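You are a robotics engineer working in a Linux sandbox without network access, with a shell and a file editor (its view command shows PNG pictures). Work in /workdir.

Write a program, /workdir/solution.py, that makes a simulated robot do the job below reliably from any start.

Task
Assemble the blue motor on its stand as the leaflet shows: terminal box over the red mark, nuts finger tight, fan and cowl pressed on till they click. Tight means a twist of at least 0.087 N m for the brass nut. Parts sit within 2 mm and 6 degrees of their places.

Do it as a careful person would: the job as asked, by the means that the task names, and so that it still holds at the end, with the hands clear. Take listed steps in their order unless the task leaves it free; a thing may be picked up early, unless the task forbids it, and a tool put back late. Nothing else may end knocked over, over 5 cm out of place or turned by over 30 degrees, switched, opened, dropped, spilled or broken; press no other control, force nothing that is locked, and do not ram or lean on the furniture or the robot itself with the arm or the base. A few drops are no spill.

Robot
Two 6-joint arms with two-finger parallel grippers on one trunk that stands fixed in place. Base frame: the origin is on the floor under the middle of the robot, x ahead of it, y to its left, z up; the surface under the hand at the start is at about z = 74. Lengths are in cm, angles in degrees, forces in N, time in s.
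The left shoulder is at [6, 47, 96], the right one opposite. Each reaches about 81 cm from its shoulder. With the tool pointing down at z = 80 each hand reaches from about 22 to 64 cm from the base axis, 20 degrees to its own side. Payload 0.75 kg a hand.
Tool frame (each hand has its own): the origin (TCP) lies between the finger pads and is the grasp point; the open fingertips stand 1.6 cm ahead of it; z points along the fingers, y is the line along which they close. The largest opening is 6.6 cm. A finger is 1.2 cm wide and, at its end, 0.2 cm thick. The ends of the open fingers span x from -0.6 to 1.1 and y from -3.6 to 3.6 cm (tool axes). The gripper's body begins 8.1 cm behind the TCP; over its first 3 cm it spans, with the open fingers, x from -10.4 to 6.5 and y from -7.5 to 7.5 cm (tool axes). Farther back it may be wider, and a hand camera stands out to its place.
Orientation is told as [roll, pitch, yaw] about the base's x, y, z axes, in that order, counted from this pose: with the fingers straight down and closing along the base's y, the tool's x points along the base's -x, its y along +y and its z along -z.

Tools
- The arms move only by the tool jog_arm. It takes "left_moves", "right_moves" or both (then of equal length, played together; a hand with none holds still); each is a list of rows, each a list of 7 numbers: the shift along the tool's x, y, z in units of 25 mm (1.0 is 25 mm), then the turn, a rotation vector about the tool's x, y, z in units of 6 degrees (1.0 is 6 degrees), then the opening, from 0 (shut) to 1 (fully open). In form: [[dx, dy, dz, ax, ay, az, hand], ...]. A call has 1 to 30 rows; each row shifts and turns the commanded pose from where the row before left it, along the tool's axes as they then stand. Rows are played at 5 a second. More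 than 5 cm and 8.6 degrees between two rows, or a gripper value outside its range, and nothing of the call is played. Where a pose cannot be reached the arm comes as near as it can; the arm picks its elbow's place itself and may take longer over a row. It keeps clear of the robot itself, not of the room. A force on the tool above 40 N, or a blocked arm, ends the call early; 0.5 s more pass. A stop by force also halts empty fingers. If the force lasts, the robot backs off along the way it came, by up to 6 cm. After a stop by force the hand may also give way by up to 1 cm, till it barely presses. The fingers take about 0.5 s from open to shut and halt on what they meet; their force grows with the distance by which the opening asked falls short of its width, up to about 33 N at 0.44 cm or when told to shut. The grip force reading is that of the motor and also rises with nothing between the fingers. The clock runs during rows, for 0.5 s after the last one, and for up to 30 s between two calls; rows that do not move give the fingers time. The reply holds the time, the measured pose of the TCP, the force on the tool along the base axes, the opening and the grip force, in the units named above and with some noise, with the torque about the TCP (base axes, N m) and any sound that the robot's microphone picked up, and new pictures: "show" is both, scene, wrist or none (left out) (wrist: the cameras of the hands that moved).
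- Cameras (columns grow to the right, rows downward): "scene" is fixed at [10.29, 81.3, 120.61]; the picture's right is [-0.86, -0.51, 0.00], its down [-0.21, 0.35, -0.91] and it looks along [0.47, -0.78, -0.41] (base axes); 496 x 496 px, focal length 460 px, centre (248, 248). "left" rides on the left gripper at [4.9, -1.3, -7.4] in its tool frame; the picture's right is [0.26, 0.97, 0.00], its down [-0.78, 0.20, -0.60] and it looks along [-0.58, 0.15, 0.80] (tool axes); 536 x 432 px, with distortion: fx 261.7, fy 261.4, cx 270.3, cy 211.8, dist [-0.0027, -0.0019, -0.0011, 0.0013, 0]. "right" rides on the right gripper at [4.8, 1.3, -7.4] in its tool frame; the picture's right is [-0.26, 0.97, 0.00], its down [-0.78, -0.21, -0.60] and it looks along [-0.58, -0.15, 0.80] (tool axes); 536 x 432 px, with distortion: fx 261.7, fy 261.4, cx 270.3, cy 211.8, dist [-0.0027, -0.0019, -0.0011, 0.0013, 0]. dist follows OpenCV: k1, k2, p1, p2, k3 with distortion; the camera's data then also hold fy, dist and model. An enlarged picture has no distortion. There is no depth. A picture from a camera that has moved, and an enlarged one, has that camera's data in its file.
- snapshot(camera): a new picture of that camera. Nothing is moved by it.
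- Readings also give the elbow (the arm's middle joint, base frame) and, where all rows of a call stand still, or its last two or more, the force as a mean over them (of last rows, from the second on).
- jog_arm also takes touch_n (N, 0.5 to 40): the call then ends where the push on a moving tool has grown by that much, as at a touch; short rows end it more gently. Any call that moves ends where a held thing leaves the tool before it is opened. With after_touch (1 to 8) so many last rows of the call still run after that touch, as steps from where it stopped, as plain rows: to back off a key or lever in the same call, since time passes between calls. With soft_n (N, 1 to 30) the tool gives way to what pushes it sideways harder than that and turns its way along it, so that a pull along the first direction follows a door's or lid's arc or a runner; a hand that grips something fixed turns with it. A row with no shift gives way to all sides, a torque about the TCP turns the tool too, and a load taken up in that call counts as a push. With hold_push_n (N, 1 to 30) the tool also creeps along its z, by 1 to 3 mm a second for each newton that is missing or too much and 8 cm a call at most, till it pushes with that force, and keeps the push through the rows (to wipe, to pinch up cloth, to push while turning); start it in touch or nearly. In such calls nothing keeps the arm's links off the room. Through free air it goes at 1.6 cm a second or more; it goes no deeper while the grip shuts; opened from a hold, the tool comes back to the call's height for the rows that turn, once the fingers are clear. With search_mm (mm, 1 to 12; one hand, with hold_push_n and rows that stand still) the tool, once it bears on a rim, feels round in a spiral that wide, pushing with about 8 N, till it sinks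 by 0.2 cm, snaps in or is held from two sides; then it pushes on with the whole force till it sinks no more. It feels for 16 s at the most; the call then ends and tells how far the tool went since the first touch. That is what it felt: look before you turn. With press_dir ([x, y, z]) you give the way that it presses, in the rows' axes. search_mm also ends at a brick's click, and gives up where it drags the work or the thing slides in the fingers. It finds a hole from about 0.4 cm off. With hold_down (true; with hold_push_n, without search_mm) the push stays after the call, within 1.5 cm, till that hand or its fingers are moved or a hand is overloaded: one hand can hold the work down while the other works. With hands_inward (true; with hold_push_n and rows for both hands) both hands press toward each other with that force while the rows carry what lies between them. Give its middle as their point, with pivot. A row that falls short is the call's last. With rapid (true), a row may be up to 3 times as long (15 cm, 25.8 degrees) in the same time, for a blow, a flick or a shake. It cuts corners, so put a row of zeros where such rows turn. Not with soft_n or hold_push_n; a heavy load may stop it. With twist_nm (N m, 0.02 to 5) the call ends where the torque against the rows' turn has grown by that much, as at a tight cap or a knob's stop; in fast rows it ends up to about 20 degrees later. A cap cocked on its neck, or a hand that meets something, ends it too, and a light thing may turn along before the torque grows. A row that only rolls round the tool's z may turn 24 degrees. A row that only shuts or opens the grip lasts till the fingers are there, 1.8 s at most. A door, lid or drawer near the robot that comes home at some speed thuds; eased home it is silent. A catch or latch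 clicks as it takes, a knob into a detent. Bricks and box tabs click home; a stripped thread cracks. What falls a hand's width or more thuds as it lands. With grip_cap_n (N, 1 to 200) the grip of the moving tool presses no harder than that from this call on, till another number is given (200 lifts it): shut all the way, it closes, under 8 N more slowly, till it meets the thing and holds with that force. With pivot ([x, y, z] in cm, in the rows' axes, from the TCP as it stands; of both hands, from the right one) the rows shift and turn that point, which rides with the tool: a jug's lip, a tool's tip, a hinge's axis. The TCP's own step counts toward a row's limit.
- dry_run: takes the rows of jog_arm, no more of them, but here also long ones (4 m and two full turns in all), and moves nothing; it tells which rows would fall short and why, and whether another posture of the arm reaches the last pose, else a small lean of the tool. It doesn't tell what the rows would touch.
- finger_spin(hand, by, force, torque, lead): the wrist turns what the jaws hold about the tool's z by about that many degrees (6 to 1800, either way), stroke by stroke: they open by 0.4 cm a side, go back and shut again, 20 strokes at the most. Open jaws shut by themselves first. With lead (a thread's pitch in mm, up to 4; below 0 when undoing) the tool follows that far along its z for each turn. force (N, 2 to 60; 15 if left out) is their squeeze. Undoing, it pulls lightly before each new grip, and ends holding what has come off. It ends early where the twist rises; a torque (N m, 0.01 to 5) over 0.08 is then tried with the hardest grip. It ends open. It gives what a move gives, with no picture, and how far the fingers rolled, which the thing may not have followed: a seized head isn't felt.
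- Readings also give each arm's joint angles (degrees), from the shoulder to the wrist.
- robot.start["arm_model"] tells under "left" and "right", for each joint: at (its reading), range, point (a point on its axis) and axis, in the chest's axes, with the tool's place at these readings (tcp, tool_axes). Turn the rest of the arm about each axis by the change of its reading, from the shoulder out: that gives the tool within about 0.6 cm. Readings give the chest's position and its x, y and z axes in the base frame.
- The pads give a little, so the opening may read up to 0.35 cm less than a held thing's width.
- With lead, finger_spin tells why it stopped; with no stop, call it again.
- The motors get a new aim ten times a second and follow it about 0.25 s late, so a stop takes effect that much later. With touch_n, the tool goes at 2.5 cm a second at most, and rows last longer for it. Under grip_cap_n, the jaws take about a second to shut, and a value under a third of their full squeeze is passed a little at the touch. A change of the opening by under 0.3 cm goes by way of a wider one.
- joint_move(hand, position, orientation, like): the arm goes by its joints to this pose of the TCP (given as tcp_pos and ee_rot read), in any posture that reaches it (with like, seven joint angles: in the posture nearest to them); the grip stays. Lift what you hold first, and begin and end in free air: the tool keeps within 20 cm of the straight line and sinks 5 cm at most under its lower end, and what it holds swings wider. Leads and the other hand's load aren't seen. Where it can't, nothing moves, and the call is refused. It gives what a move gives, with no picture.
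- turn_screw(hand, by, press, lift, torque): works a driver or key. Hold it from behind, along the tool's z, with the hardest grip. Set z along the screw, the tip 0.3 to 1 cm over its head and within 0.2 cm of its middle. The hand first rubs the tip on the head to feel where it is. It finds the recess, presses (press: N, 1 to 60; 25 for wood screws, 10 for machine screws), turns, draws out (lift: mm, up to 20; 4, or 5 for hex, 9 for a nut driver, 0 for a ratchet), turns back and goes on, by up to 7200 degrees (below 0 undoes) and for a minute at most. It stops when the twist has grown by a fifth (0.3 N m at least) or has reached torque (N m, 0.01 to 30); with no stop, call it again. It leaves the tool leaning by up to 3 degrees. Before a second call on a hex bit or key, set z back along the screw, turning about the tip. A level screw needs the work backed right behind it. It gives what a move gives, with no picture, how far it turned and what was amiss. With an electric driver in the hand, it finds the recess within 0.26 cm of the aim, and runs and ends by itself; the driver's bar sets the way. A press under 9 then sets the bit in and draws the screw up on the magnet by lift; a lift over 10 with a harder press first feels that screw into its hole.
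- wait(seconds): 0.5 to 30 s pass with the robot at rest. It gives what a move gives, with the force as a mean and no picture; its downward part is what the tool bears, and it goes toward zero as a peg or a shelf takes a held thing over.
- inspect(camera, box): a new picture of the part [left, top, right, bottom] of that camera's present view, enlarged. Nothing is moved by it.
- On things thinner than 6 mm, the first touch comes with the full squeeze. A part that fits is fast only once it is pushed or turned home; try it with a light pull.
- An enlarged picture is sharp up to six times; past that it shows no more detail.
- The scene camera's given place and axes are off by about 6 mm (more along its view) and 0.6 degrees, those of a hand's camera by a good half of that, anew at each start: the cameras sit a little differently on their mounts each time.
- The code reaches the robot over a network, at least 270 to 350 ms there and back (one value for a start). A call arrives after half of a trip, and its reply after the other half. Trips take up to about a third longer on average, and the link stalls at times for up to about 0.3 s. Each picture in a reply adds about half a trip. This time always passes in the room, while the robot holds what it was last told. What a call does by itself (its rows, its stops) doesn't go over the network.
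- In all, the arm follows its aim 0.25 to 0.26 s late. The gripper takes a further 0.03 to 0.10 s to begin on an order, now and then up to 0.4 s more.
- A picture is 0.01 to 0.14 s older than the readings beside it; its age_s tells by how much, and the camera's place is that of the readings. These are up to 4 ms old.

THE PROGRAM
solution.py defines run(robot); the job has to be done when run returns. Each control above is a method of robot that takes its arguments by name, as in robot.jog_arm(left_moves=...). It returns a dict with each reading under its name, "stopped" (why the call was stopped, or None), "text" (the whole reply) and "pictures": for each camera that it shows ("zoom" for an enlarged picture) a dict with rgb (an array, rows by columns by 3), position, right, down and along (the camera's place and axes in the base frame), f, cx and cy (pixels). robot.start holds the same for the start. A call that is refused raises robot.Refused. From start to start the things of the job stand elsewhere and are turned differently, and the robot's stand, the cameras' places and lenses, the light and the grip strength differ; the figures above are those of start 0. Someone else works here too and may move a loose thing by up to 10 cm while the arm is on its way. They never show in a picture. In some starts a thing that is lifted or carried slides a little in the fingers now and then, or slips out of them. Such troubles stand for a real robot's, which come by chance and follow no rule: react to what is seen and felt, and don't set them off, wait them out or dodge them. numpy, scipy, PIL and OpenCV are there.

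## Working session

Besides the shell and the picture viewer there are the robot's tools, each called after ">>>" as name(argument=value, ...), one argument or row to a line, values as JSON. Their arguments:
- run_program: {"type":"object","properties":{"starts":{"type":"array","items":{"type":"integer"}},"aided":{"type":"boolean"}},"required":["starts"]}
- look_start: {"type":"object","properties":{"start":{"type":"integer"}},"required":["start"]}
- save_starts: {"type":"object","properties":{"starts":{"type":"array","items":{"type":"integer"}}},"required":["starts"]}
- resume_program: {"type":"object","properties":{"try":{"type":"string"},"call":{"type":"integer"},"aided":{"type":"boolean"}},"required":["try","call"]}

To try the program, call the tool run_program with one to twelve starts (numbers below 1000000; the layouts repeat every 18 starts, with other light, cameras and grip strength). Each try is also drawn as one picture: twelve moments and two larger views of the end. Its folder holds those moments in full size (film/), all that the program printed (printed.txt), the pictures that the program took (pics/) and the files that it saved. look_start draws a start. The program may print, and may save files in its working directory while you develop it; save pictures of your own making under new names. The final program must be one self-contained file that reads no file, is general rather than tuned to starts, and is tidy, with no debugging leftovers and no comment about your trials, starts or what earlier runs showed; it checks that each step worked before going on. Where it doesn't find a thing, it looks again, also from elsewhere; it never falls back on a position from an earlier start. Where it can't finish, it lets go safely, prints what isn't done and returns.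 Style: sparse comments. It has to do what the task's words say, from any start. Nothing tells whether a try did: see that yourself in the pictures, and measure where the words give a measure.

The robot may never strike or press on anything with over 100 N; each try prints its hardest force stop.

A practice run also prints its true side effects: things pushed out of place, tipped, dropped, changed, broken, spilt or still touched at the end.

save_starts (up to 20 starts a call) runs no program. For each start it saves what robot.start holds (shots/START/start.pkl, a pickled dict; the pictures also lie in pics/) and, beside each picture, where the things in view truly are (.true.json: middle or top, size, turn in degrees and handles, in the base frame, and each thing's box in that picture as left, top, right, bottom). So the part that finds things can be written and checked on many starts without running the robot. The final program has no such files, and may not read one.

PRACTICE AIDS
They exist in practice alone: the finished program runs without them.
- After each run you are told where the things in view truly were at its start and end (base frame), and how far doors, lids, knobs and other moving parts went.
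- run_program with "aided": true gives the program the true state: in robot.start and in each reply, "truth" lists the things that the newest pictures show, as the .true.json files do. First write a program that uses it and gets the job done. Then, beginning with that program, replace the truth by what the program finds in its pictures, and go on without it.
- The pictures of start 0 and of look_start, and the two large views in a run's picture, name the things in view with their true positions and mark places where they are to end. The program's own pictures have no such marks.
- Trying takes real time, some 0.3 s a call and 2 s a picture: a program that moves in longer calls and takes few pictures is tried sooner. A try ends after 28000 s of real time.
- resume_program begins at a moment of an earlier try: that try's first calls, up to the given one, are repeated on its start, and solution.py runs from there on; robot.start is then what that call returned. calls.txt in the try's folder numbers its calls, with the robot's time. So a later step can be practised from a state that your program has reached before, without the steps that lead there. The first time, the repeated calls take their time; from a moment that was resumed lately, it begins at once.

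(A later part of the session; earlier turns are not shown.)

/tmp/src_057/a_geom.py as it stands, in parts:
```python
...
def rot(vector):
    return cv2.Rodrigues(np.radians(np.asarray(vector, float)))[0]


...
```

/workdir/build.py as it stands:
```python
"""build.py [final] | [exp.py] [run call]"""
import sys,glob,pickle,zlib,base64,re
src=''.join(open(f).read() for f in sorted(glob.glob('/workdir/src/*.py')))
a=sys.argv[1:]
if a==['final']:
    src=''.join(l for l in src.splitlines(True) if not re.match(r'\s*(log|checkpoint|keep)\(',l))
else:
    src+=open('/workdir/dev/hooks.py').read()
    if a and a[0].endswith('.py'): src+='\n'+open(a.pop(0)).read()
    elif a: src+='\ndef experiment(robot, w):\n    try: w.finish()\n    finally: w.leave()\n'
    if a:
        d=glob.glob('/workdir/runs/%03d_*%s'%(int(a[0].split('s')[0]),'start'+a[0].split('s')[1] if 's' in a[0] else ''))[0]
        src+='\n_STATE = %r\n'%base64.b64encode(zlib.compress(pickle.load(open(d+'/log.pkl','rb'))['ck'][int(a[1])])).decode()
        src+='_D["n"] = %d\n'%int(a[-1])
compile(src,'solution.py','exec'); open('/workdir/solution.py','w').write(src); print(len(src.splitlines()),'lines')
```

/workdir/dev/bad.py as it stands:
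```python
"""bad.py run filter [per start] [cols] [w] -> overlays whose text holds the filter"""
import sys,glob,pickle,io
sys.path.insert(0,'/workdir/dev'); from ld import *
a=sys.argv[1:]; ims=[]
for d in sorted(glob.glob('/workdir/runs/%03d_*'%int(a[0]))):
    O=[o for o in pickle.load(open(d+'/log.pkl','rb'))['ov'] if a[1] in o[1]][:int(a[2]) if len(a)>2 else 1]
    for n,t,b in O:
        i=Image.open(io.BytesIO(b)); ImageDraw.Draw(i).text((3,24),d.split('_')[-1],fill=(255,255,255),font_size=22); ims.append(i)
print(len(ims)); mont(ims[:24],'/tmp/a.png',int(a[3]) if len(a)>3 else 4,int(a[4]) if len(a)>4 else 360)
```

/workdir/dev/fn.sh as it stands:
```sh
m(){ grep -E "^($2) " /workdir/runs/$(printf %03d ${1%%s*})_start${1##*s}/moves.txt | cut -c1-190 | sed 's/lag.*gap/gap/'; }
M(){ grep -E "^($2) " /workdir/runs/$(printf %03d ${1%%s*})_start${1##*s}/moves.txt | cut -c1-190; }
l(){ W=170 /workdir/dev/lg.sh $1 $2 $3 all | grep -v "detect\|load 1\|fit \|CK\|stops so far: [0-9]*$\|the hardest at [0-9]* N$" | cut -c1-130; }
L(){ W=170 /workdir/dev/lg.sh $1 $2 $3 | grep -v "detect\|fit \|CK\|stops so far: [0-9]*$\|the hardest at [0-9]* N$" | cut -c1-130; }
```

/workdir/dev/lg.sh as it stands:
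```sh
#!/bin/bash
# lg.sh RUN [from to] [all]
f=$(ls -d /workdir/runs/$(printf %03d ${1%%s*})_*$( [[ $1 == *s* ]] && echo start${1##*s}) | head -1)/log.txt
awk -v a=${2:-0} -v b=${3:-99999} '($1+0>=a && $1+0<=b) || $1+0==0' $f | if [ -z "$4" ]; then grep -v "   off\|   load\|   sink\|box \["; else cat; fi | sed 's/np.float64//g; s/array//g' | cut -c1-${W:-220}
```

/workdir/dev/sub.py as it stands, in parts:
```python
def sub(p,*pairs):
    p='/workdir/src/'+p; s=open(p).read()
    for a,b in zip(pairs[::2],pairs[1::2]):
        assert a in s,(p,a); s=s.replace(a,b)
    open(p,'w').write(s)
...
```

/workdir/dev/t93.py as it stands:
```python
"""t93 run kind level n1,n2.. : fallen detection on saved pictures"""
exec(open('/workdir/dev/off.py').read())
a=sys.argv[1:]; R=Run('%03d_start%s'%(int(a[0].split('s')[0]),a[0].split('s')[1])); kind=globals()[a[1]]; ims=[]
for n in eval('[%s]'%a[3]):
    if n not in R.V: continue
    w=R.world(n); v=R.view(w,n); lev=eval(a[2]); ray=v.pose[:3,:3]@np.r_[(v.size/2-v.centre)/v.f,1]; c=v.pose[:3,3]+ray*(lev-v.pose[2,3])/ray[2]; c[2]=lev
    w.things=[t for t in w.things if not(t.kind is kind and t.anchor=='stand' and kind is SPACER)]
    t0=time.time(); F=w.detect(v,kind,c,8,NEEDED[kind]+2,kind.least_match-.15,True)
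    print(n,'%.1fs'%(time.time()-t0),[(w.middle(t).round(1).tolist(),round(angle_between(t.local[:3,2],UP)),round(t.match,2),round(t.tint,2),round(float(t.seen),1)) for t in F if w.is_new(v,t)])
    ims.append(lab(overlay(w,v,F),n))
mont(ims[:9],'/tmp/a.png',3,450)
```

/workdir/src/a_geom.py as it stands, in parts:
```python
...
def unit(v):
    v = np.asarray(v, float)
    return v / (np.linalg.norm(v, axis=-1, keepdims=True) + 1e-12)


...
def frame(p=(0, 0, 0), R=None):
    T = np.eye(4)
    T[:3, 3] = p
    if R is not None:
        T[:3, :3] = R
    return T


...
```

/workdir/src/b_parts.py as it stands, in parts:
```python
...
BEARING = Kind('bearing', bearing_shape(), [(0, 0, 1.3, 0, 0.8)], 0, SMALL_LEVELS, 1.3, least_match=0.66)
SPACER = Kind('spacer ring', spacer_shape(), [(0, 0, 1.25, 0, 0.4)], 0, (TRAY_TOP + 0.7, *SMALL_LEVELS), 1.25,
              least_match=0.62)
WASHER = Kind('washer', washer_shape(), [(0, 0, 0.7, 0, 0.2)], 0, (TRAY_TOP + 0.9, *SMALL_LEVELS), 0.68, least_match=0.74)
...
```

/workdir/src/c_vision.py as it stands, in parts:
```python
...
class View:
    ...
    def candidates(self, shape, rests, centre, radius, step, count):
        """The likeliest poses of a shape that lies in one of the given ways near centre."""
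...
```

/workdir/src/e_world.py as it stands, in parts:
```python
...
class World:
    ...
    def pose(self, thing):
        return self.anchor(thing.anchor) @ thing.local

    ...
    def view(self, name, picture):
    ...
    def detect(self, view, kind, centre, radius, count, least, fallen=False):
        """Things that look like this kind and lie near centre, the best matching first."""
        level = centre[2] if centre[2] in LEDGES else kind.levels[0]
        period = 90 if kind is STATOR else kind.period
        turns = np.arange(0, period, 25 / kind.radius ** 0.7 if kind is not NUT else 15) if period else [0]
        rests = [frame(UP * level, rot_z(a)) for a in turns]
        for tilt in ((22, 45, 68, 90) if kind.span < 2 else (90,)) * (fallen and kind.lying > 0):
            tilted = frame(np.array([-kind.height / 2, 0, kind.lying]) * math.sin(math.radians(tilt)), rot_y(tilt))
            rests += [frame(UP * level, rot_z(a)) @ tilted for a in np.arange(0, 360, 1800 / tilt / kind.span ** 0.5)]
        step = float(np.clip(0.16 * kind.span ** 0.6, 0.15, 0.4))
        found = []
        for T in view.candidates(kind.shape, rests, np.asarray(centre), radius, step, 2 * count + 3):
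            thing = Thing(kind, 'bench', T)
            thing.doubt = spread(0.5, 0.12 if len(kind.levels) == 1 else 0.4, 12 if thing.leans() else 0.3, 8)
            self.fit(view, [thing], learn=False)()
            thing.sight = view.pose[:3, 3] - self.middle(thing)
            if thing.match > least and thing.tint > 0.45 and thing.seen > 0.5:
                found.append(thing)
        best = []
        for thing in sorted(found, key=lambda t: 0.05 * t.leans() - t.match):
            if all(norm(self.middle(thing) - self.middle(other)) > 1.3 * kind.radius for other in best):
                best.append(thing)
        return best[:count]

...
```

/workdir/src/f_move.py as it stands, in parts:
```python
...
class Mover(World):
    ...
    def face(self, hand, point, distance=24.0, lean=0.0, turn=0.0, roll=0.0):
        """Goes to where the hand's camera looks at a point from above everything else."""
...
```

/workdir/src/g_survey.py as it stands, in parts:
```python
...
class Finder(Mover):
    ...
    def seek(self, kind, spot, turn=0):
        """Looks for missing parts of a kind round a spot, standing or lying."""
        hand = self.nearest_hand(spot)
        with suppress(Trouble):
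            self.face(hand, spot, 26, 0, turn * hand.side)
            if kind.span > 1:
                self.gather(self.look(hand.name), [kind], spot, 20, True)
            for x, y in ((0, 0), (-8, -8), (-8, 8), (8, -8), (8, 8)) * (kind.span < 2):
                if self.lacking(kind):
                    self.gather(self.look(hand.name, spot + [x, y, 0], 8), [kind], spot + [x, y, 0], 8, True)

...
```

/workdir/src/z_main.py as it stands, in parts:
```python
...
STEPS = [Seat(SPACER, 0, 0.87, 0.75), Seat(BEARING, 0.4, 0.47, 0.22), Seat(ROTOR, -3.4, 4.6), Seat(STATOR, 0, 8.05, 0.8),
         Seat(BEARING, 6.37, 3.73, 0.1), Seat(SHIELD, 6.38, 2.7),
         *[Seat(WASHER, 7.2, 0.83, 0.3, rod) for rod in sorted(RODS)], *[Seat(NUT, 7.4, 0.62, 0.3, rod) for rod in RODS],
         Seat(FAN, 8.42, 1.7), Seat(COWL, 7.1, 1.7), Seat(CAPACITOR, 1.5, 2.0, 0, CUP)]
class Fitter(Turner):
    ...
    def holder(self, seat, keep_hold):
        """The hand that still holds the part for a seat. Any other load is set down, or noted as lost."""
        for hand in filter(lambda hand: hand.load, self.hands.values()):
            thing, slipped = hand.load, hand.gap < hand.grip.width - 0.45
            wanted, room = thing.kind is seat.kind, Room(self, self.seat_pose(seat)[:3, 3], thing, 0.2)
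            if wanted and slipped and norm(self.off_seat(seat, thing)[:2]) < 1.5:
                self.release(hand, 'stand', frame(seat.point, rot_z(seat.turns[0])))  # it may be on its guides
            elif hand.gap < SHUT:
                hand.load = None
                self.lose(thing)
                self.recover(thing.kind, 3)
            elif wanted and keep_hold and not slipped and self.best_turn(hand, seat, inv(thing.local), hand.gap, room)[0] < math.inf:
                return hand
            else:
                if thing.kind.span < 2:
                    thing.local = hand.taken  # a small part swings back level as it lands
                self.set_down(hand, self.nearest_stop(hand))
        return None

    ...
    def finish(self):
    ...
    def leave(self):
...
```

```bash
cd /workdir && sed -i 's/^    ims.append(lab(overlay(w,v,F),n))/    F=[t for t in F if w.is_new(v,t) and t.match>kind.least_match-.05]\n    if F: ims.append(lab(overlay(w,v,F),n))/' dev/t93.py && python dev/t93.py 57s213 WASHER BENCH '*range(494,610)' | grep -v "\[\]$"
```

```text
497 0.4s [([51.9, 20.8, 76.2], 40, 0.88, 0.6, 1.0)]
503 0.4s [([52.4, 21.4, 76.1], 45, 0.9, 0.6, 1.0)]
508 0.4s [([29.2, 38.4, 76.5], 86, 0.62, 0.6, 1.0)]
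515 0.5s [([52.4, 21.4, 76.1], 45, 0.89, 0.6, 1.0), ([53.1, 29.0, 76.4], 54, 0.84, 0.6, 1.0)]
520 0.5s [([28.7, 46.7, 76.3], 65, 0.91, 0.6, 1.0)]
521 0.4s [([35.0, 20.8, 76.4], 55, 0.9, 0.6, 0.7)]
531 0.6s [([21.5, 16.1, 76.6], 89, 0.87, 0.6, 1.0), ([24.0, 16.9, 76.5], 91, 0.81, 0.6, 1.0)]
534 0.4s [([33.8, 20.0, 76.5], 79, 0.89, 0.6, 1.0), ([35.7, 20.1, 76.5], 79, 0.89, 0.6, 1.0)]
542 0.5s [([67.8, 26.3, 76.6], 79, 0.92, 0.6, 1.0)]
545 0.6s [([68.1, 26.2, 76.5], 79, 0.9, 0.6, 1.0), ([73.3, 19.2, 76.5], 66, 0.72, 0.6, 1.0)]
551 0.7s [([75.6, 3.7, 76.4], 35, 0.9, 0.6, 1.0), ([74.1, 13.2, 76.4], 38, 0.8, 0.6, 1.0), ([73.3, 5.6, 76.3], 39, 0.73, 0.6, 1.0), ([77.0, 10.1, 76.3], 54, 0.66, 0.92, 1.0), ([72.5, 3.3, 76.3], 34, 0.6, 0.6, 1.0)]
552 0.8s [([77.7, 12.3, 76.7], 66, 0.6, 0.94, 1.0)]
553 0.5s [([72.5, 19.8, 76.6], 78, 0.75, 0.6, 1.0), ([71.0, 19.5, 76.4], 72, 0.66, 0.98, 1.0), ([73.1, 21.8, 76.4], 22, 0.61, 0.98, 1.0)]
557 0.6s [([24.8, 8.6, 76.5], 92, 0.92, 0.6, 1.0), ([23.2, 7.1, 76.5], 84, 0.91, 0.6, 0.7), ([24.8, 5.8, 76.5], 92, 0.85, 0.6, 1.0), ([24.9, 7.2, 76.5], 92, 0.73, 0.6, 1.0), ([31.8, -2.8, 76.5], 69, 0.69, 0.6, 1.0)]
558 0.3s [([42.4, -7.8, 76.2], 47, 0.74, 0.6, 1.0), ([35.7, -13.3, 76.3], 44, 0.74, 0.6, 0.8)]
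570 0.5s [([68.2, 14.6, 76.3], 43, 0.92, 0.6, 1.0), ([69.4, 7.1, 76.4], 43, 0.87, 0.6, 1.0)]
571 0.6s [([75.6, -5.7, 76.2], 77, 0.79, 0.48, 1.0), ([76.3, -10.5, 76.3], 38, 0.77, 0.63, 1.0)]
572 0.6s [([74.9, 2.2, 76.5], 77, 0.84, 0.6, 1.0), ([75.1, 5.5, 76.4], 73, 0.83, 0.6, 1.0), ([74.2, 3.8, 76.5], 90, 0.68, 0.6, 1.0), ([73.8, 2.4, 76.3], 68, 0.59, 0.6, 1.0)]
575 1.1s [([26.4, -11.0, 76.5], 93, 0.8, 0.6, 1.0), ([26.4, -9.6, 76.5], 91, 0.77, 0.6, 1.0), ([26.3, -16.3, 76.5], 90, 0.74, 0.6, 0.8), ([26.3, -15.1, 76.5], 88, 0.67, 0.6, 1.0)]
576 1.4s [([26.3, -21.1, 76.5], 93, 0.9, 0.6, 1.0), ([26.3, -19.7, 76.5], 92, 0.87, 0.6, 1.0), ([24.2, -17.5, 76.5], 84, 0.89, 0.6, 1.0)]
577 1.0s [([26.4, -11.0, 76.5], 93, 0.9, 0.6, 1.0), ([26.4, -9.8, 76.5], 92, 0.89, 0.6, 1.0), ([24.5, -13.7, 76.5], 91, 0.88, 0.6, 1.0), ([21.5, -11.8, 76.5], 92, 0.65, 0.6, 1.0)]
579 1.1s [([46.2, -0.9, 76.3], 51, 0.91, 0.6, 1.0)]
589 1.0s [([53.8, -0.8, 76.3], 54, 0.92, 0.6, 0.8), ([52.4, -0.8, 76.3], 54, 0.91, 0.6, 1.0), ([48.8, -0.8, 76.3], 54, 0.91, 0.6, 1.0), ([50.3, -0.8, 76.3], 54, 0.91, 0.6, 1.0), ([51.3, -0.8, 76.3], 54, 0.9, 0.6, 1.0)]
590 1.0s [([73.7, -15.1, 76.1], 44, 0.92, 0.6, 1.0), ([75.3, -14.6, 76.5], 88, 0.86, 0.6, 1.0), ([73.3, -14.2, 76.3], 41, 0.6, 0.6, 1.0)]
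591 1.5s [([73.5, -7.7, 76.1], 43, 0.91, 0.6, 1.0), ([70.9, -0.6, 76.2], 43, 0.87, 0.6, 1.0), ([71.3, -3.2, 76.2], 43, 0.87, 0.6, 1.0), ([70.5, 1.4, 76.2], 41, 0.73, 0.6, 1.0), ([76.2, 2.1, 76.6], 90, 0.67, 0.97, 0.7), ([76.2, -4.9, 75.8], 0, 0.63, 0.47, 1.0)]
593 1.0s [([40.7, -30.2, 76.5], 88, 0.92, 0.6, 0.8)]
594 1.3s [([39.5, -30.3, 76.6], 78, 0.91, 0.6, 0.9)]
595 1.0s [([23.3, -26.4, 76.5], 91, 0.84, 0.6, 1.0), ([23.3, -23.8, 76.5], 90, 0.79, 0.6, 1.0)]
600 1.4s [([38.9, -45.3, 76.5], 41, 0.64, 0.94, 0.6)]
608 1.1s [([76.8, -39.1, 76.3], 69, 0.91, 0.6, 1.0), ([75.5, -39.1, 76.4], 69, 0.9, 0.6, 1.0)]
609 1.0s [([74.4, -16.6, 76.4], 82, 0.74, 0.6, 1.0), ([73.2, -14.1, 76.2], 33, 0.59, 0.6, 1.0)]
```

View /tmp/a.png

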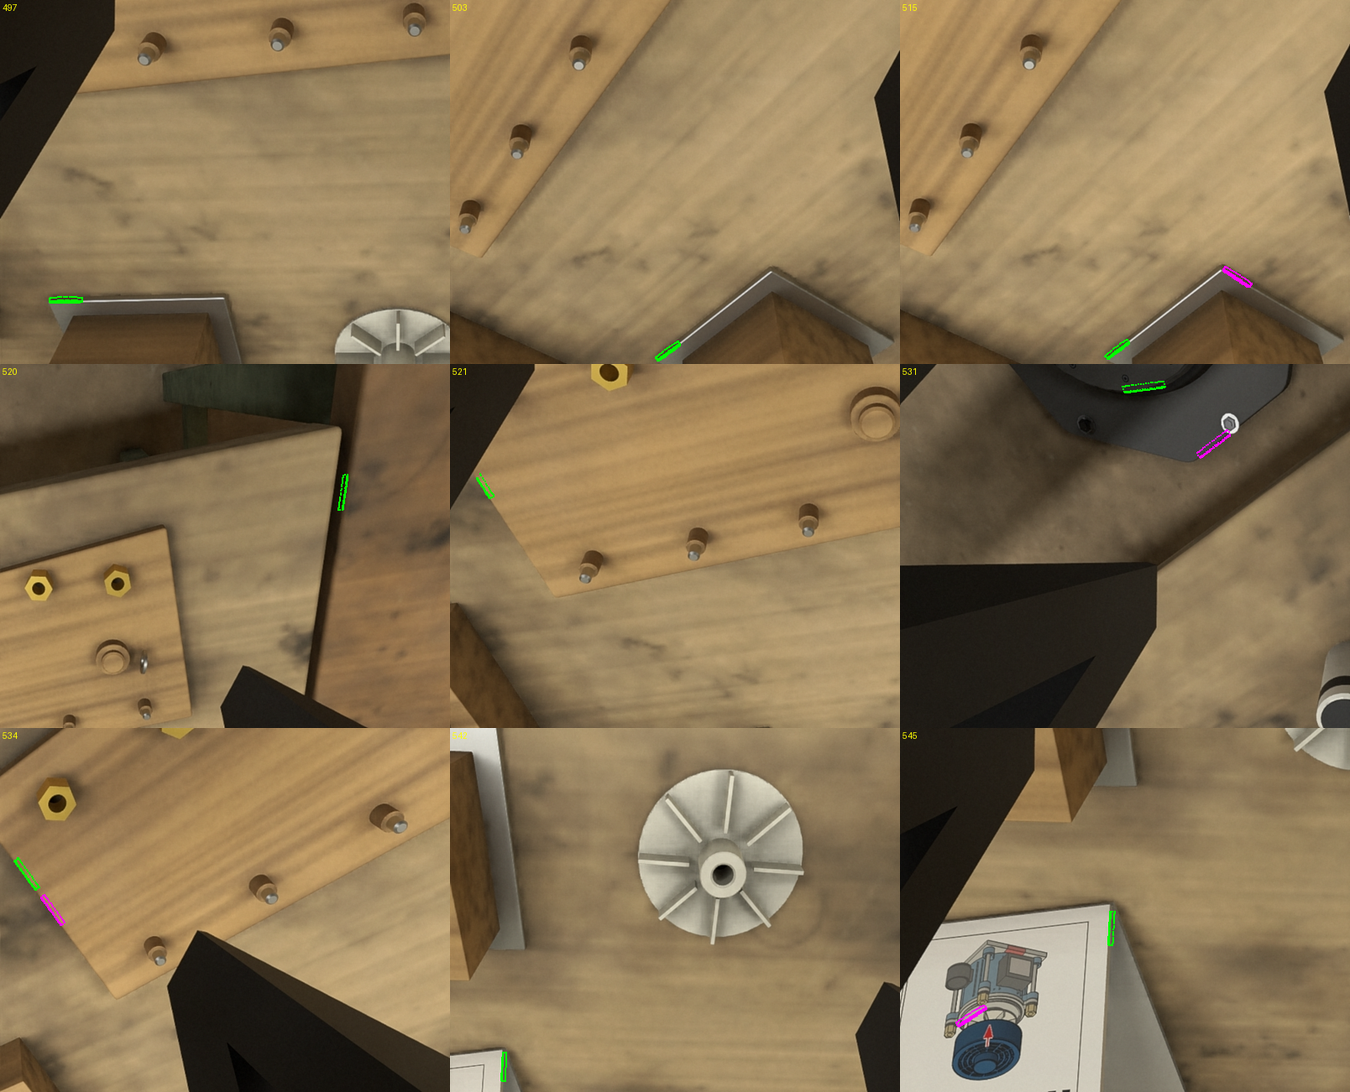

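```bash
cd /workdir && cat > /tmp/e.py <<'EOF'
exec(open('/workdir/dev/sub.py').read())
sub('e_world.py','''        step = float(np.clip(0.16 * kind.span ** 0.6, 0.15, 0.4))
        found = []
        for T in view.candidates(kind.shape, rests, np.asarray(centre), radius, step, 2 * count + 3):
''','''        step = float(np.clip(0.16 * kind.span ** 0.6, 0.15, 0.4))
        found = []
        rests = [T for T in rests if not edge_on(T, centre - view.pose[:3, 3])]
        for T in view.candidates(kind.shape, rests, centre, radius, step, 2 * count + 3):
''','''and thing.seen > 0.5:
''','''and thing.seen > 0.5 and not edge_on(thing.local, thing.sight):
''','''        level = centre[2] if''','''        def edge_on(T, sight):
            return kind in (SPACER, BEARING, WASHER) and T[2, 2] < 0.99 and unit(sight) @ T[:3, 2] > -0.45

        level = centre[2] if''')
sub('g_survey.py',"self.face(hand, spot, 26, 0, turn * hand.side)","self.face(hand, spot, 26, turn / 3, turn * hand.side)")
EOF
python /tmp/e.py;  python dev/t93.py 57s213 WASHER BENCH '*range(494,610)' | grep -v "\[\]$" | cut -c1-150; . dev/fn.sh; L 57s234 534 580 | cut -c1-80;  python dev/t93.py 57s234 WASHER 'LEDGES[1]' '*range(535,575)' | grep -v "\[\]$" | cut -c1-150
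```

```text
591 0.9s [([76.2, -4.9, 75.8], 0, 0.63, 0.47, 1.0)]
534 bring inf None
534 TROUBLE the washer sits badly in the fingers
535 SITS washer 0 0.52 0.41 0.79
539 SITS washer 0 0.26 0.39 0.91
565 bring 7.33 345
574 plan washer 3.19 left 12.00 [ 3.68 -3.68  7.18]Traceback (most recent call last):
  File "/workdir/dev/t93.py", line 12, in <module>
    mont(ims[:9],'/tmp/a.png',3,450)
    ~~~~^^^^^^^^^^^^^^^^^^^^^^^^^^^^
  File "/workdir/dev/mont.py", line 6, in mont
    W=max(i.width for i in ims); H=max(i.height for i in ims)
ValueError: max() iterable argument is empty
Traceback (most recent call last):
  File "/workdir/dev/t93.py", line 12, in <module>
    mont(ims[:9],'/tmp/a.png',3,450)
    ~~~~^^^^^^^^^^^^^^^^^^^^^^^^^^^^
  File "/workdir/dev/mont.py", line 6, in mont
    W=max(i.width for i in ims); H=max(i.height for i in ims)
ValueError: max() iterable argument is empty
```

```bash
cd /workdir && cat > /tmp/e.py <<'EOF'
exec(open('/workdir/dev/sub.py').read())
sub('z_main.py','''                if thing.kind.span < 2:
                    thing.local = hand.taken  # a small part swings back level as it lands
''','''                if thing.kind.span < 2:  # it swings back level as it lands; if it is caught edgeways, it is let go aslant
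                    thing.local = frame(R=rot([25 * slipped, 0, 0])) @ hand.taken
''')
EOF
python /tmp/e.py; cat > dev/x31.py <<'EOF'
def experiment(robot, w):
    del STEPS[w.done + 1:]
    try: w.finish()
    finally: w.leave()
EOF
python build.py dev/x31.py 57s209 88
```

```text
2367 lines
```

>>> resume_program(
  try="057_start209",
  call=88,
  aided=true,
)

```text
start 209: the program ran to its end; ended at 808 s after 374 calls; force stops 0; side effects: none; picture: runs/061_start209/film.png
truly, at the start (base frame, cm): rotor middle [52.2, 33.8, 80.7], turned -65.0 degrees; spacer ring middle [40.5, 41.8, 75.9], turned -106.0 degrees; ball bearing middle [38.4, 36.2, 75.4], turned -106.0 degrees; ball bearing middle [36.8, 30.4, 75.4], turned -106.0 degrees; stator middle [56.9, 1.2, 77.3], turned 175.0 degrees; end shield middle [36.4, 0.0, 75.1], turned -41.0 degrees; run capacitor middle [45.3, -16.6, 76.6], turned -115.0 degrees; tie rod washer middle [44.5, 41.9, 76.0], turned -106.0 degrees; tie rod washer middle [43.2, 37.3, 76.0], turned -106.0 degrees; tie rod washer middle [41.8, 32.7, 76.0], turned -106.0 degrees; tie rod washer middle [40.4, 28.1, 76.0], turned -106.0 degrees; cooling fan middle [65.3, 43.3, 75.0], turned -92.0 degrees; fan cowl middle [54.6, -16.1, 76.1], turned -11.0 degrees; brass nut middle [36.8, 44.2, 75.5], turned -106.0 degrees; brass nut middle [35.5, 39.6, 75.5], turned -89.0 degrees; brass nut middle [34.1, 35.0, 75.5], turned -72.0 degrees
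truly, at the end (base frame, cm): rotor middle [52.2, 33.8, 80.7], turned -65.0 degrees; spacer ring middle [51.7, 13.8, 78.9], turned -122.0 degrees; ball bearing middle [38.4, 36.2, 75.4], turned -106.0 degrees; ball bearing middle [36.8, 30.4, 75.4], turned -106.0 degrees; stator middle [56.9, 1.2, 77.3], turned 175.0 degrees; end shield middle [36.4, 0.0, 75.1], turned -41.0 degrees; run capacitor middle [45.3, -16.6, 76.6], turned -115.0 degrees; tie rod washer middle [44.5, 41.9, 76.0], turned -106.0 degrees; tie rod washer middle [43.2, 37.3, 76.0], turned -106.0 degrees; tie rod washer middle [41.8, 32.7, 76.0], turned -106.0 degrees; tie rod washer middle [40.4, 28.1, 76.0], turned -106.0 degrees; cooling fan middle [65.3, 43.3, 75.0], turned -92.0 degrees; fan cowl middle [54.6, -16.1, 76.1], turned -11.0 degrees; brass nut middle [36.8, 44.2, 75.5], turned -106.0 degrees; brass nut middle [35.5, 39.6, 75.5], turned -89.0 degrees; brass nut middle [34.1, 35.0, 75.5], turned -72.0 degrees
  return _methods._mean(a, axis=axis, dtype=dtype,
  ret = ret.dtype.type(ret / rcount)
Traceback (most recent call last):
  File "solution.py", line 2352, in run
    experiment(r, w)
    ~~~~~~~~~~^^^^^^
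  File "solution.py", line 2363, in experiment
    try: w.finish()
         ~~~~~~~~^^
  File "solution.py", line 2220, in finish
    self.mount(STEPS[self.done], keep_hold=failures % 2)
    ~~~~~~~~~~^^^^^^^^^^^^^^^^^^^^^^^^^^^^^^^^^^^^^^^^^^
  File "solution.py", line 2208, in mount
    return self.tighten(thing, seat) if seat.kind is NUT else self.check(thing, seat)
                                                              ~~~~~~~~~~^^^^^^^^^^^^^
  File "solution.py", line 2164, in check
    raise Trouble(f'the {seat.kind.name} is not seen in its place', 5)
<run_path>.Trouble: the spacer ring is not seen in its place
```

```bash
cd /workdir; . dev/fn.sh; L 61s209 88 400 | cut -c1-120 | head -40; L 57s201 405 540 | grep -v "bring\|SITS" | cut -c1-90 | head -30; python dev/bad.py 57 "NOT SEEN"
```

```text
91 SITS spacer ring 0 0.19 0.04 0.72
95 SITS spacer ring 0 0.33 0.04 0.59
108 SITS spacer ring 0 0.24 0.04 0.70
111 SITS spacer ring 0 0.29 0.04 0.60
123 SITS spacer ring 0 0.24 0.04 0.70
127 SITS spacer ring 0 0.30 0.04 0.61
265 TROUBLE the spacer ring is not seen in its place
267 SITS spacer ring 0 0.00 0.60 0.00
270 SITS spacer ring 0 0.26 0.04 0.63
293 SITS spacer ring 0 0.29 0.04 0.69
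297 SITS spacer ring 0 0.32 0.04 0.60
318 SITS spacer ring 0 0.25 0.04 0.62
322 SITS spacer ring 0 0.30 0.04 0.59
  File "solution.py", line 2352, in run
    experiment(r, w)
    ~~~~~~~~~~^^^^^^
  File "solution.py", line 2363, in experiment
    try: w.finish()
         ~~~~~~~~^^
  File "solution.py", line 2220, in finish
    self.mount(STEPS[self.done], keep_hold=failures % 2)
    ~~~~~~~~~~^^^^^^^^^^^^^^^^^^^^^^^^^^^^^^^^^^^^^^^^^^
  File "solution.py", line 2208, in mount
    return self.tighten(thing, seat) if seat.kind is NUT else self.check(thing, seat)
                                                              ~~~~~~~~~~^^^^^^^^^^^^^
  File "solution.py", line 2164, in check
    raise Trouble(f'the {seat.kind.name} is not seen in its place', 5)
<run_path>.Trouble: the spacer ring is not seen in its place

407 plan washer 1.45 left 4.00 [ 3.68 -3.68  7.18]
417 FOUND washer [41.77 29.64 75.9 ] 0.88
417 TROUBLE the washer is no longer where it was
418 plan washer 1.45 left 4.00 [ 3.68 -3.68  7.18]
426 FOUND washer [41.74 29.62 75.9 ] 0.89
426 TROUBLE the washer is no longer where it was
427 plan washer 1.84 left 4.00 [ 3.68 -3.68  7.18]
435 FOUND washer [41.74 29.65 75.9 ] 0.88
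435 TROUBLE the washer is no longer where it was
436 plan washer 1.84 left 4.00 [ 3.68 -3.68  7.18]
444 FOUND washer [41.76 29.65 75.9 ] 0.89
444 TROUBLE the washer is no longer where it was
445 plan washer 1.97 left 4.00 [ 3.68 -3.68  7.18]
453 gap 1.30 for 1.36
455 taken [-0.06  0.02 -0.18 -2.33 -0.94 -0.24] [-1.6  0.9 -5.5]
475    thread [-0.02  0.02  0.92] 1.21 0.76 -0.20
477    thread [0.05 0.08 0.96] 1.64 0.76 -0.20
479    thread [ 0.01 -0.04  1.05] 2.36 0.79 -0.86
481    thread [ 0.08 -0.14  1.  ] 3.09 0.65 2.50
483    thread [ 0.06 -0.13  0.94] 2.93 0.67 0.50
485    thread [-0.05  0.04  0.75] 3.99 0.75 1.51
487    thread [-0.    0.    0.92] 5.13 0.77 -1.54
489    thread [ 0.06 -0.04  0.9 ] 6.39 0.73 2.20
491    thread [ 0.03 -0.03  0.76] 6.71 0.81 0.80
493    thread [ 0.07 -0.05  0.68] 6.96 0.76 2.40
495    thread [ 0.01 -0.02  0.47] 6.97 0.79 6.90
499 plan washer 6.76 left 20.00 [3.68 3.68 7.18]
509 FOUND washer [40.78 24.95 75.9 ] 0.90
509 TROUBLE the washer is no longer where it was
510 plan washer 6.72 left 20.00 [3.68 3.68 7.18]
9
```

```bash
cd /workdir; ls; wc -l src/*.py; cat dev/t93.py
```

```text
build.py
dev
pics
runs
shots
sol_054_dev.py
solution.py
src
start0
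truth_all.txt
   223 src/a_geom.py
   198 src/b_parts.py
   148 src/c_vision.py
   295 src/d_arm.py
   221 src/e_world.py
    90 src/f_move.py
   227 src/g_survey.py
   337 src/h_plan.py
   299 src/i_pick.py
   211 src/z_main.py
  2249 total
"""t93 run kind level n1,n2.. : fallen detection on saved pictures"""
exec(open('/workdir/dev/off.py').read())
a=sys.argv[1:]; R=Run('%03d_start%s'%(int(a[0].split('s')[0]),a[0].split('s')[1])); kind=globals()[a[1]]; ims=[]
for n in eval('[%s]'%a[3]):
    if n not in R.V: continue
    w=R.world(n); v=R.view(w,n); lev=eval(a[2]); ray=v.pose[:3,:3]@np.r_[(v.size/2-v.centre)/v.f,1]; c=v.pose[:3,3]+ray*(lev-v.pose[2,3])/ray[2]; c[2]=lev
    w.things=[t for t in w.things if not(t.kind is kind and t.anchor=='stand' and kind is SPACER)]
    t0=time.time(); F=w.detect(v,kind,c,8,NEEDED[kind]+2,kind.least_match-.15,True)
    print(n,'%.1fs'%(time.time()-t0),[(w.middle(t).round(1).tolist(),round(angle_between(t.local[:3,2],UP)),round(t.match,2),round(t.tint,2),round(float(t.seen),1)) for t in F if w.is_new(v,t)])
    F=[t for t in F if w.is_new(v,t) and t.match>kind.least_match-.05]
    if F: ims.append(lab(overlay(w,v,F),n))
mont(ims[:9],'/tmp/a.png',3,450)
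```

```bash
cd /workdir; cat src/g_survey.py
```

```text
# ---------------------------------------------------------------- finding things

class Finder(Mover):
    """Calibrates the arms on the stand and finds the parts."""

    def see_fingers(self, hand):
        """Learns how the camera sits on the hand from where it shows the fingertips."""
        view, best = self.look(hand.name, carry(hand.tool(), [0.3, 0, 0.8]), 4.5), (0.62, None)
        view.free[:] = 1
        for depth, order in product(np.linspace(-1.6, 1.6, 9), (1, -1)):
            fingers, start = self.fingers(hand)[::order], np.zeros(len(self.x))
            start[SLOT[hand.name]][6:9] = depth * hand.mount[:3, 2]
            accept = self.fit(view, fingers, search=0.9, start=start)
            match = min(finger.match for finger in fingers)
            best = (match, accept) if match > best[0] else best
        log('fingers', hand.name, best[0])
        if best[1]:
            best[1]()
        return best[1] is not None

    def stand_sightings(self):
        """Likely poses of the stand, from one picture after another."""
        middle = np.array([48.0, 3.0, DECK])
        for thing in self.detect(self.look('scene', middle, 22), STAND, middle, 24, 2, 0.4):
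            yield thing.local
        for y in (10, -10, 28, -28):
            spot = middle * [1, 0, 1] + [0, y, 0]
            hand = self.nearest_hand(spot)
            self.face(hand, spot, 30)
            for thing in self.detect(self.look(hand.name), STAND, spot, 20, 2, 0.35):
                yield thing.local

    def see_stand(self, hand, first):
        view = self.look(hand.name, carry(self.pose(self.stand), UP * 2), 11 if first else 9)
        best = (0.42, None)
        for twist, roll in ((0, 0), (4, 0), (-4, 0), (0, 4), (0, -4), (3, 3), (3, -3), (-3, 3), (-3, -3))[:9 if first else 1]:
            start = np.zeros(len(self.x))
            start[SLOT[hand.name]][[3, 5]] = twist, roll
            accept = self.fit(view, self.motor(), search=3.5 if first else 0.8, start=start)
            if self.stand.match > best[0]:
                best = (self.stand.match, accept)
        log('stand', hand.name, best[0], self.stand.match)
        if best[1]:
            best[1]()
        return best[1] is not None

    def calibrate(self, hand):
        good = 0
        for lean, turn, roll in ((5, 0, 0), (5, 25, 0), (15, 50, 15), (32, 0, 0), (15, -50, -15), (-10, -20, 10)):
            self.face(hand, carry(self.pose(self.stand), UP * 2), 24, lean, turn, roll)
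            good += self.see_stand(hand, first=not good) or (good and self.see_stand(hand, first=True))
        log('errors', hand.name, hand.errors[:15], 'stand', self.pose(self.stand)[:3, 3], heading(self.pose(self.stand)[:, 0]))
        return good >= 4

    def find_stand(self):
        for hand in self.hands.values():
            for y in (30, 20, 40):
                if self.see_fingers(hand):
                    break
                self.face(hand, np.array([45, -y * hand.side, BENCH]), 34)
        x, cov = self.x.copy(), self.cov.copy()
        for pose in self.stand_sightings():
            self.stand_guess = frame([*pose[:2, 3], DECK], rot_z(heading(pose[:, 0])))
            if all(self.calibrate(hand) for hand in self.hands.values()):
                return
            self.x[:], self.cov = x, cov.copy()
        raise Trouble('the stand was not found')

    def lacking(self, kind):
        return NEEDED[kind] - sum(thing.kind is kind for thing in self.things)

    def is_new(self, view, thing):
        """Whether what was seen is something else than a piece of a known thing."""
        middle, eye = self.middle(thing), view.pose[:3, 3]
        ray = middle + np.outer(np.arange(-3, 15, 0.3), unit(eye - middle))
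        for other in [self.stand] + self.things:
            depth = distance_to_cylinders(carry(inv(self.pose(other)), ray), other.kind.bulk).min(1)
            if depth[10] < -0.3 or (thing.kind.span < 1 and other.anchor != 'stand' and depth.min() < 0.2):
                return False
            if other.kind is thing.kind and norm(self.middle(other) - middle) < 1.3 * thing.kind.radius:
                return False
        return True

    def levels(self, thing):
        """The heights at which a thing may rest. The rotor stands higher just when it is in its block."""
        for block in self.things:
            if thing.kind is ROTOR and block.kind is BLOCK:
                return [ROTOR.levels[norm((self.middle(block) - self.middle(thing))[:2]) < 3]]
        return [level for level in LEDGES if abs(level - thing.level()) < 0.9] or thing.kind.levels

    def examine(self, camera, thing, search, least):
        """Looks closely at a thing and sharpens its pose, trying each height at which it may lie. False if it is not there."""
        kind, T, best = thing.kind, thing.local, (-1, None)
        view = self.look(camera, self.middle(thing), 1.15 * kind.span + search + 0.6)
        ends = [T, T @ END_FOR_END] if kind is ROTOR and T[2, 2] < 0.5 else [T]
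        for T, level in ((T, level) for T in ends for level in self.levels(thing)):
            guess = shifted(T, thing.sight * (level - Thing(kind, 'bench', T).level()) / thing.sight[2])
            twin = Thing(kind, 'bench', guess, spread(search / 2, min(0.08, 0.025 * kind.span), 0.3, 6))
            if thing.leans():
                twin.doubt = spread(search / 2, 0.12, 6, 6)
            self.fit(view, [twin], learn=False, search=search)()
            score = twin.match - 0.3 * min(norm((twin.local - guess)[:2, 3]), 0.6) + 0.08 * (level == kind.levels[0])
            if twin.match > least and twin.tint > 0.45 and twin.seen > 0.3 and score > best[0]:
                best = (score, twin)
        if best[1]:
            thing.local, thing.match = best[1].local, best[1].match
            thing.sight = view.pose[:3, 3] - self.middle(thing)
            if kind is STATOR and search > 0.5:
                self.find_box(view, thing, 0.2 * (thing in self.things))
        keep(self, view, [thing], 'NOT SEEN %.2f %.2f' % (twin.match, twin.tint)) if not best[1] else None
        return best[1] is not None

    def gather(self, view, kinds, centre, radius, fallen=False):
        """Adds the missing things that a picture shows; each has to pass a closer look."""
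        for kind in filter(self.lacking, kinds):
            count = NEEDED[kind] + 1 + (kind.span < 1)
            for thing in self.detect(view, kind, centre, radius, count, kind.least_match - 0.15, fallen):
                if self.lacking(kind) and self.is_new(view, thing) and self.examine(view.name, thing, 0.6, kind.least_match):
                    log('FOUND', kind.name, thing.local[:3, 3], thing.match)
                    self.things.append(thing)

    def bench_edge(self):
        """How near to the robot the bench reaches: to the first long line that runs in front of the stand."""
        stand = self.pose(self.stand)
        spot = carry(stand, [15, 5, BENCH - DECK])
        hand = self.nearest_hand(spot)
        self.face(hand, spot, 28, -8, 25 * -hand.side)
        view, ahead = self.look(hand.name), np.arange(12, stand[0, 3] - 18.5, 0.1)
        M = inv(view.pose) @ stand @ frame([20, 0, BENCH - DECK])
        score = view.likeness(Shape(0.25).line((0, -10, 0), (0, 20, 0)).creases, M, np.outer(ahead - 20, M[:3, 0]), 1.5)
        log('edge', score.max(), ahead[np.argmax(score > max(0.2, 0.6 * score.max()))])
        return stand[0, 3] - ahead[np.argmax(score > max(0.2, 0.6 * score.max()))]

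    def survey_board(self, turn):
        """Looks for small parts round those that are known, and round each new one in turn."""
        small, looked = [kind for kind in NEEDED if kind.span < 2], []
        known = [self.middle(thing) for thing in self.things if thing.kind in small]
        if known and any(map(self.lacking, small)):
            hand = self.nearest_hand(known[0])
            self.face(hand, np.mean(known, 0), 24, 5, turn)
            for thing in self.things:
                spot = self.middle(thing)
                if thing.kind in small and any(map(self.lacking, small)) and all(norm(spot - old) > 4 for old in looked):
                    looked.append(spot)
                    self.gather(self.look(hand.name, spot, 8), small, spot, 8)

    def survey(self):
        stand = self.pose(self.stand)[:3, 3] - 3 * UP
        large = [kind for kind in NEEDED if kind.span > 1]
        for x, y in ((-10, -20), (6, -20), (-3, -36), (8, 0), (-14, 0), (8, 18), (-10, 24), (9, 32)):
            if any(map(self.lacking, large)):
                spot = stand + [x, y, 0]
                hand = self.hands['right' if y < 0 else 'left']
                self.face(hand, spot, 28)
                self.gather(self.look(hand.name), large, spot, 20, y > 0)
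        for turn in (0, 30, -30):
            self.survey_board(turn)
        for rotor in self.things:
            if rotor.kind is ROTOR and rotor.local[2, 2] > 0.5 and self.lacking(BLOCK):
                self.things.append(Thing(BLOCK, 'bench', frame([*rotor.local[:2, 3], BENCH])))
        self.trays = [(*self.middle(t)[:2], 3.2, BENCH, TRAY_TOP) for t in self.things
                      if t.kind.span < 2 and t.local[2, 3] > BENCH + 0.5]
        covered = np.concatenate([carry(self.pose(t), t.kind.cloud)[:, :2] for t in self.things + [self.stand]])
        self.bench = np.minimum(covered.min(0), [self.bench_edge() + 0.5, 0]), covered.max(0)
        log('lacking', [(k.name, self.lacking(k)) for k in NEEDED if self.lacking(k)])

    def lose(self, thing):
        self.lost_at[thing.kind] = np.r_[self.middle(thing)[:2], BENCH]
        self.things.remove(thing)

    def confirm(self, hand, thing, search):
        """Makes sure that a thing still lies as it did."""
        before, middle = thing.local, self.middle(thing)
        if not self.examine(hand.name, thing, search, thing.kind.least_match - 0.1):
            self.lose(thing)
            self.recover(thing.kind)
            raise Trouble(f'the {thing.kind.name} is no longer where it was')
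        if norm(self.middle(thing) - middle) > 1.2 or norm(gap_to(before, thing.local)[3:]) > 45:
            raise Trouble(f'the {thing.kind.name} has been moved')

    def seek(self, kind, spot, turn=0):
        """Looks for missing parts of a kind round a spot, standing or lying."""
        hand = self.nearest_hand(spot)
        with suppress(Trouble):
            self.face(hand, spot, 26, turn / 3, turn * hand.side)
            if kind.span > 1:
                self.gather(self.look(hand.name), [kind], spot, 20, True)
            for x, y in ((0, 0), (-8, -8), (-8, 8), (8, -8), (8, 8)) * (kind.span < 2):
                if self.lacking(kind):
                    self.gather(self.look(hand.name, spot + [x, y, 0], 8), [kind], spot + [x, y, 0], 8, True)

    def seek_on_stand(self, kind):
        centre = self.pose(self.stand)[:3, 3]
        for hand in self.hands.values():
            with suppress(Trouble):
                if self.lacking(kind):
                    self.face(hand, centre, 24, -10)
                for level in (LEDGES[1], LEDGES[3]):
                    if self.lacking(kind):
                        spot = np.r_[centre[:2], level]
                        self.gather(self.look(hand.name, spot, 8), [kind], spot, 8, True)

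    def recover(self, kind, most=None):
        """Seeks a missing part outward from where it was lost, with so many looks at most; True if one is found."""
        (low, high), missing = self.bench, self.lacking(kind)
        usual = np.mean(self.trays, 0)[[0, 1, 3]] if self.trays and kind.span < 2 else self.pose(self.stand)[:3, 3]
        near = self.lost_at.get(kind, usual)
        grid = [np.array([x, y, BENCH]) for x in np.arange(low[0] + 6, high[0] + 6, 14)
                for y in np.arange(low[1], high[1] + 10, 16)]
        looks = [partial(self.seek, kind, spot) for spot in sorted([near] + grid, key=lambda spot: norm(spot - near))]
        looks.insert(1, partial(self.seek, kind, near, 50))
        if kind.span < 2:
            looks.insert(0 if norm(near[:2] - self.pose(self.stand)[:2, 3]) < 9 else 4, partial(self.seek_on_stand, kind))
        for look in looks[:most]:
            look()
            if self.lacking(kind) < missing:
                return True
        return False

    def loose(self, kind):
        """A part of this kind that is still to be put on."""
        while not (known := [t for t in self.things if t.kind is kind and t.anchor == 'bench']):
            if not self.recover(kind):
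                raise Trouble(f'the {kind.name} was not found', 5)
        return max(known, key=lambda t: t.match)
```

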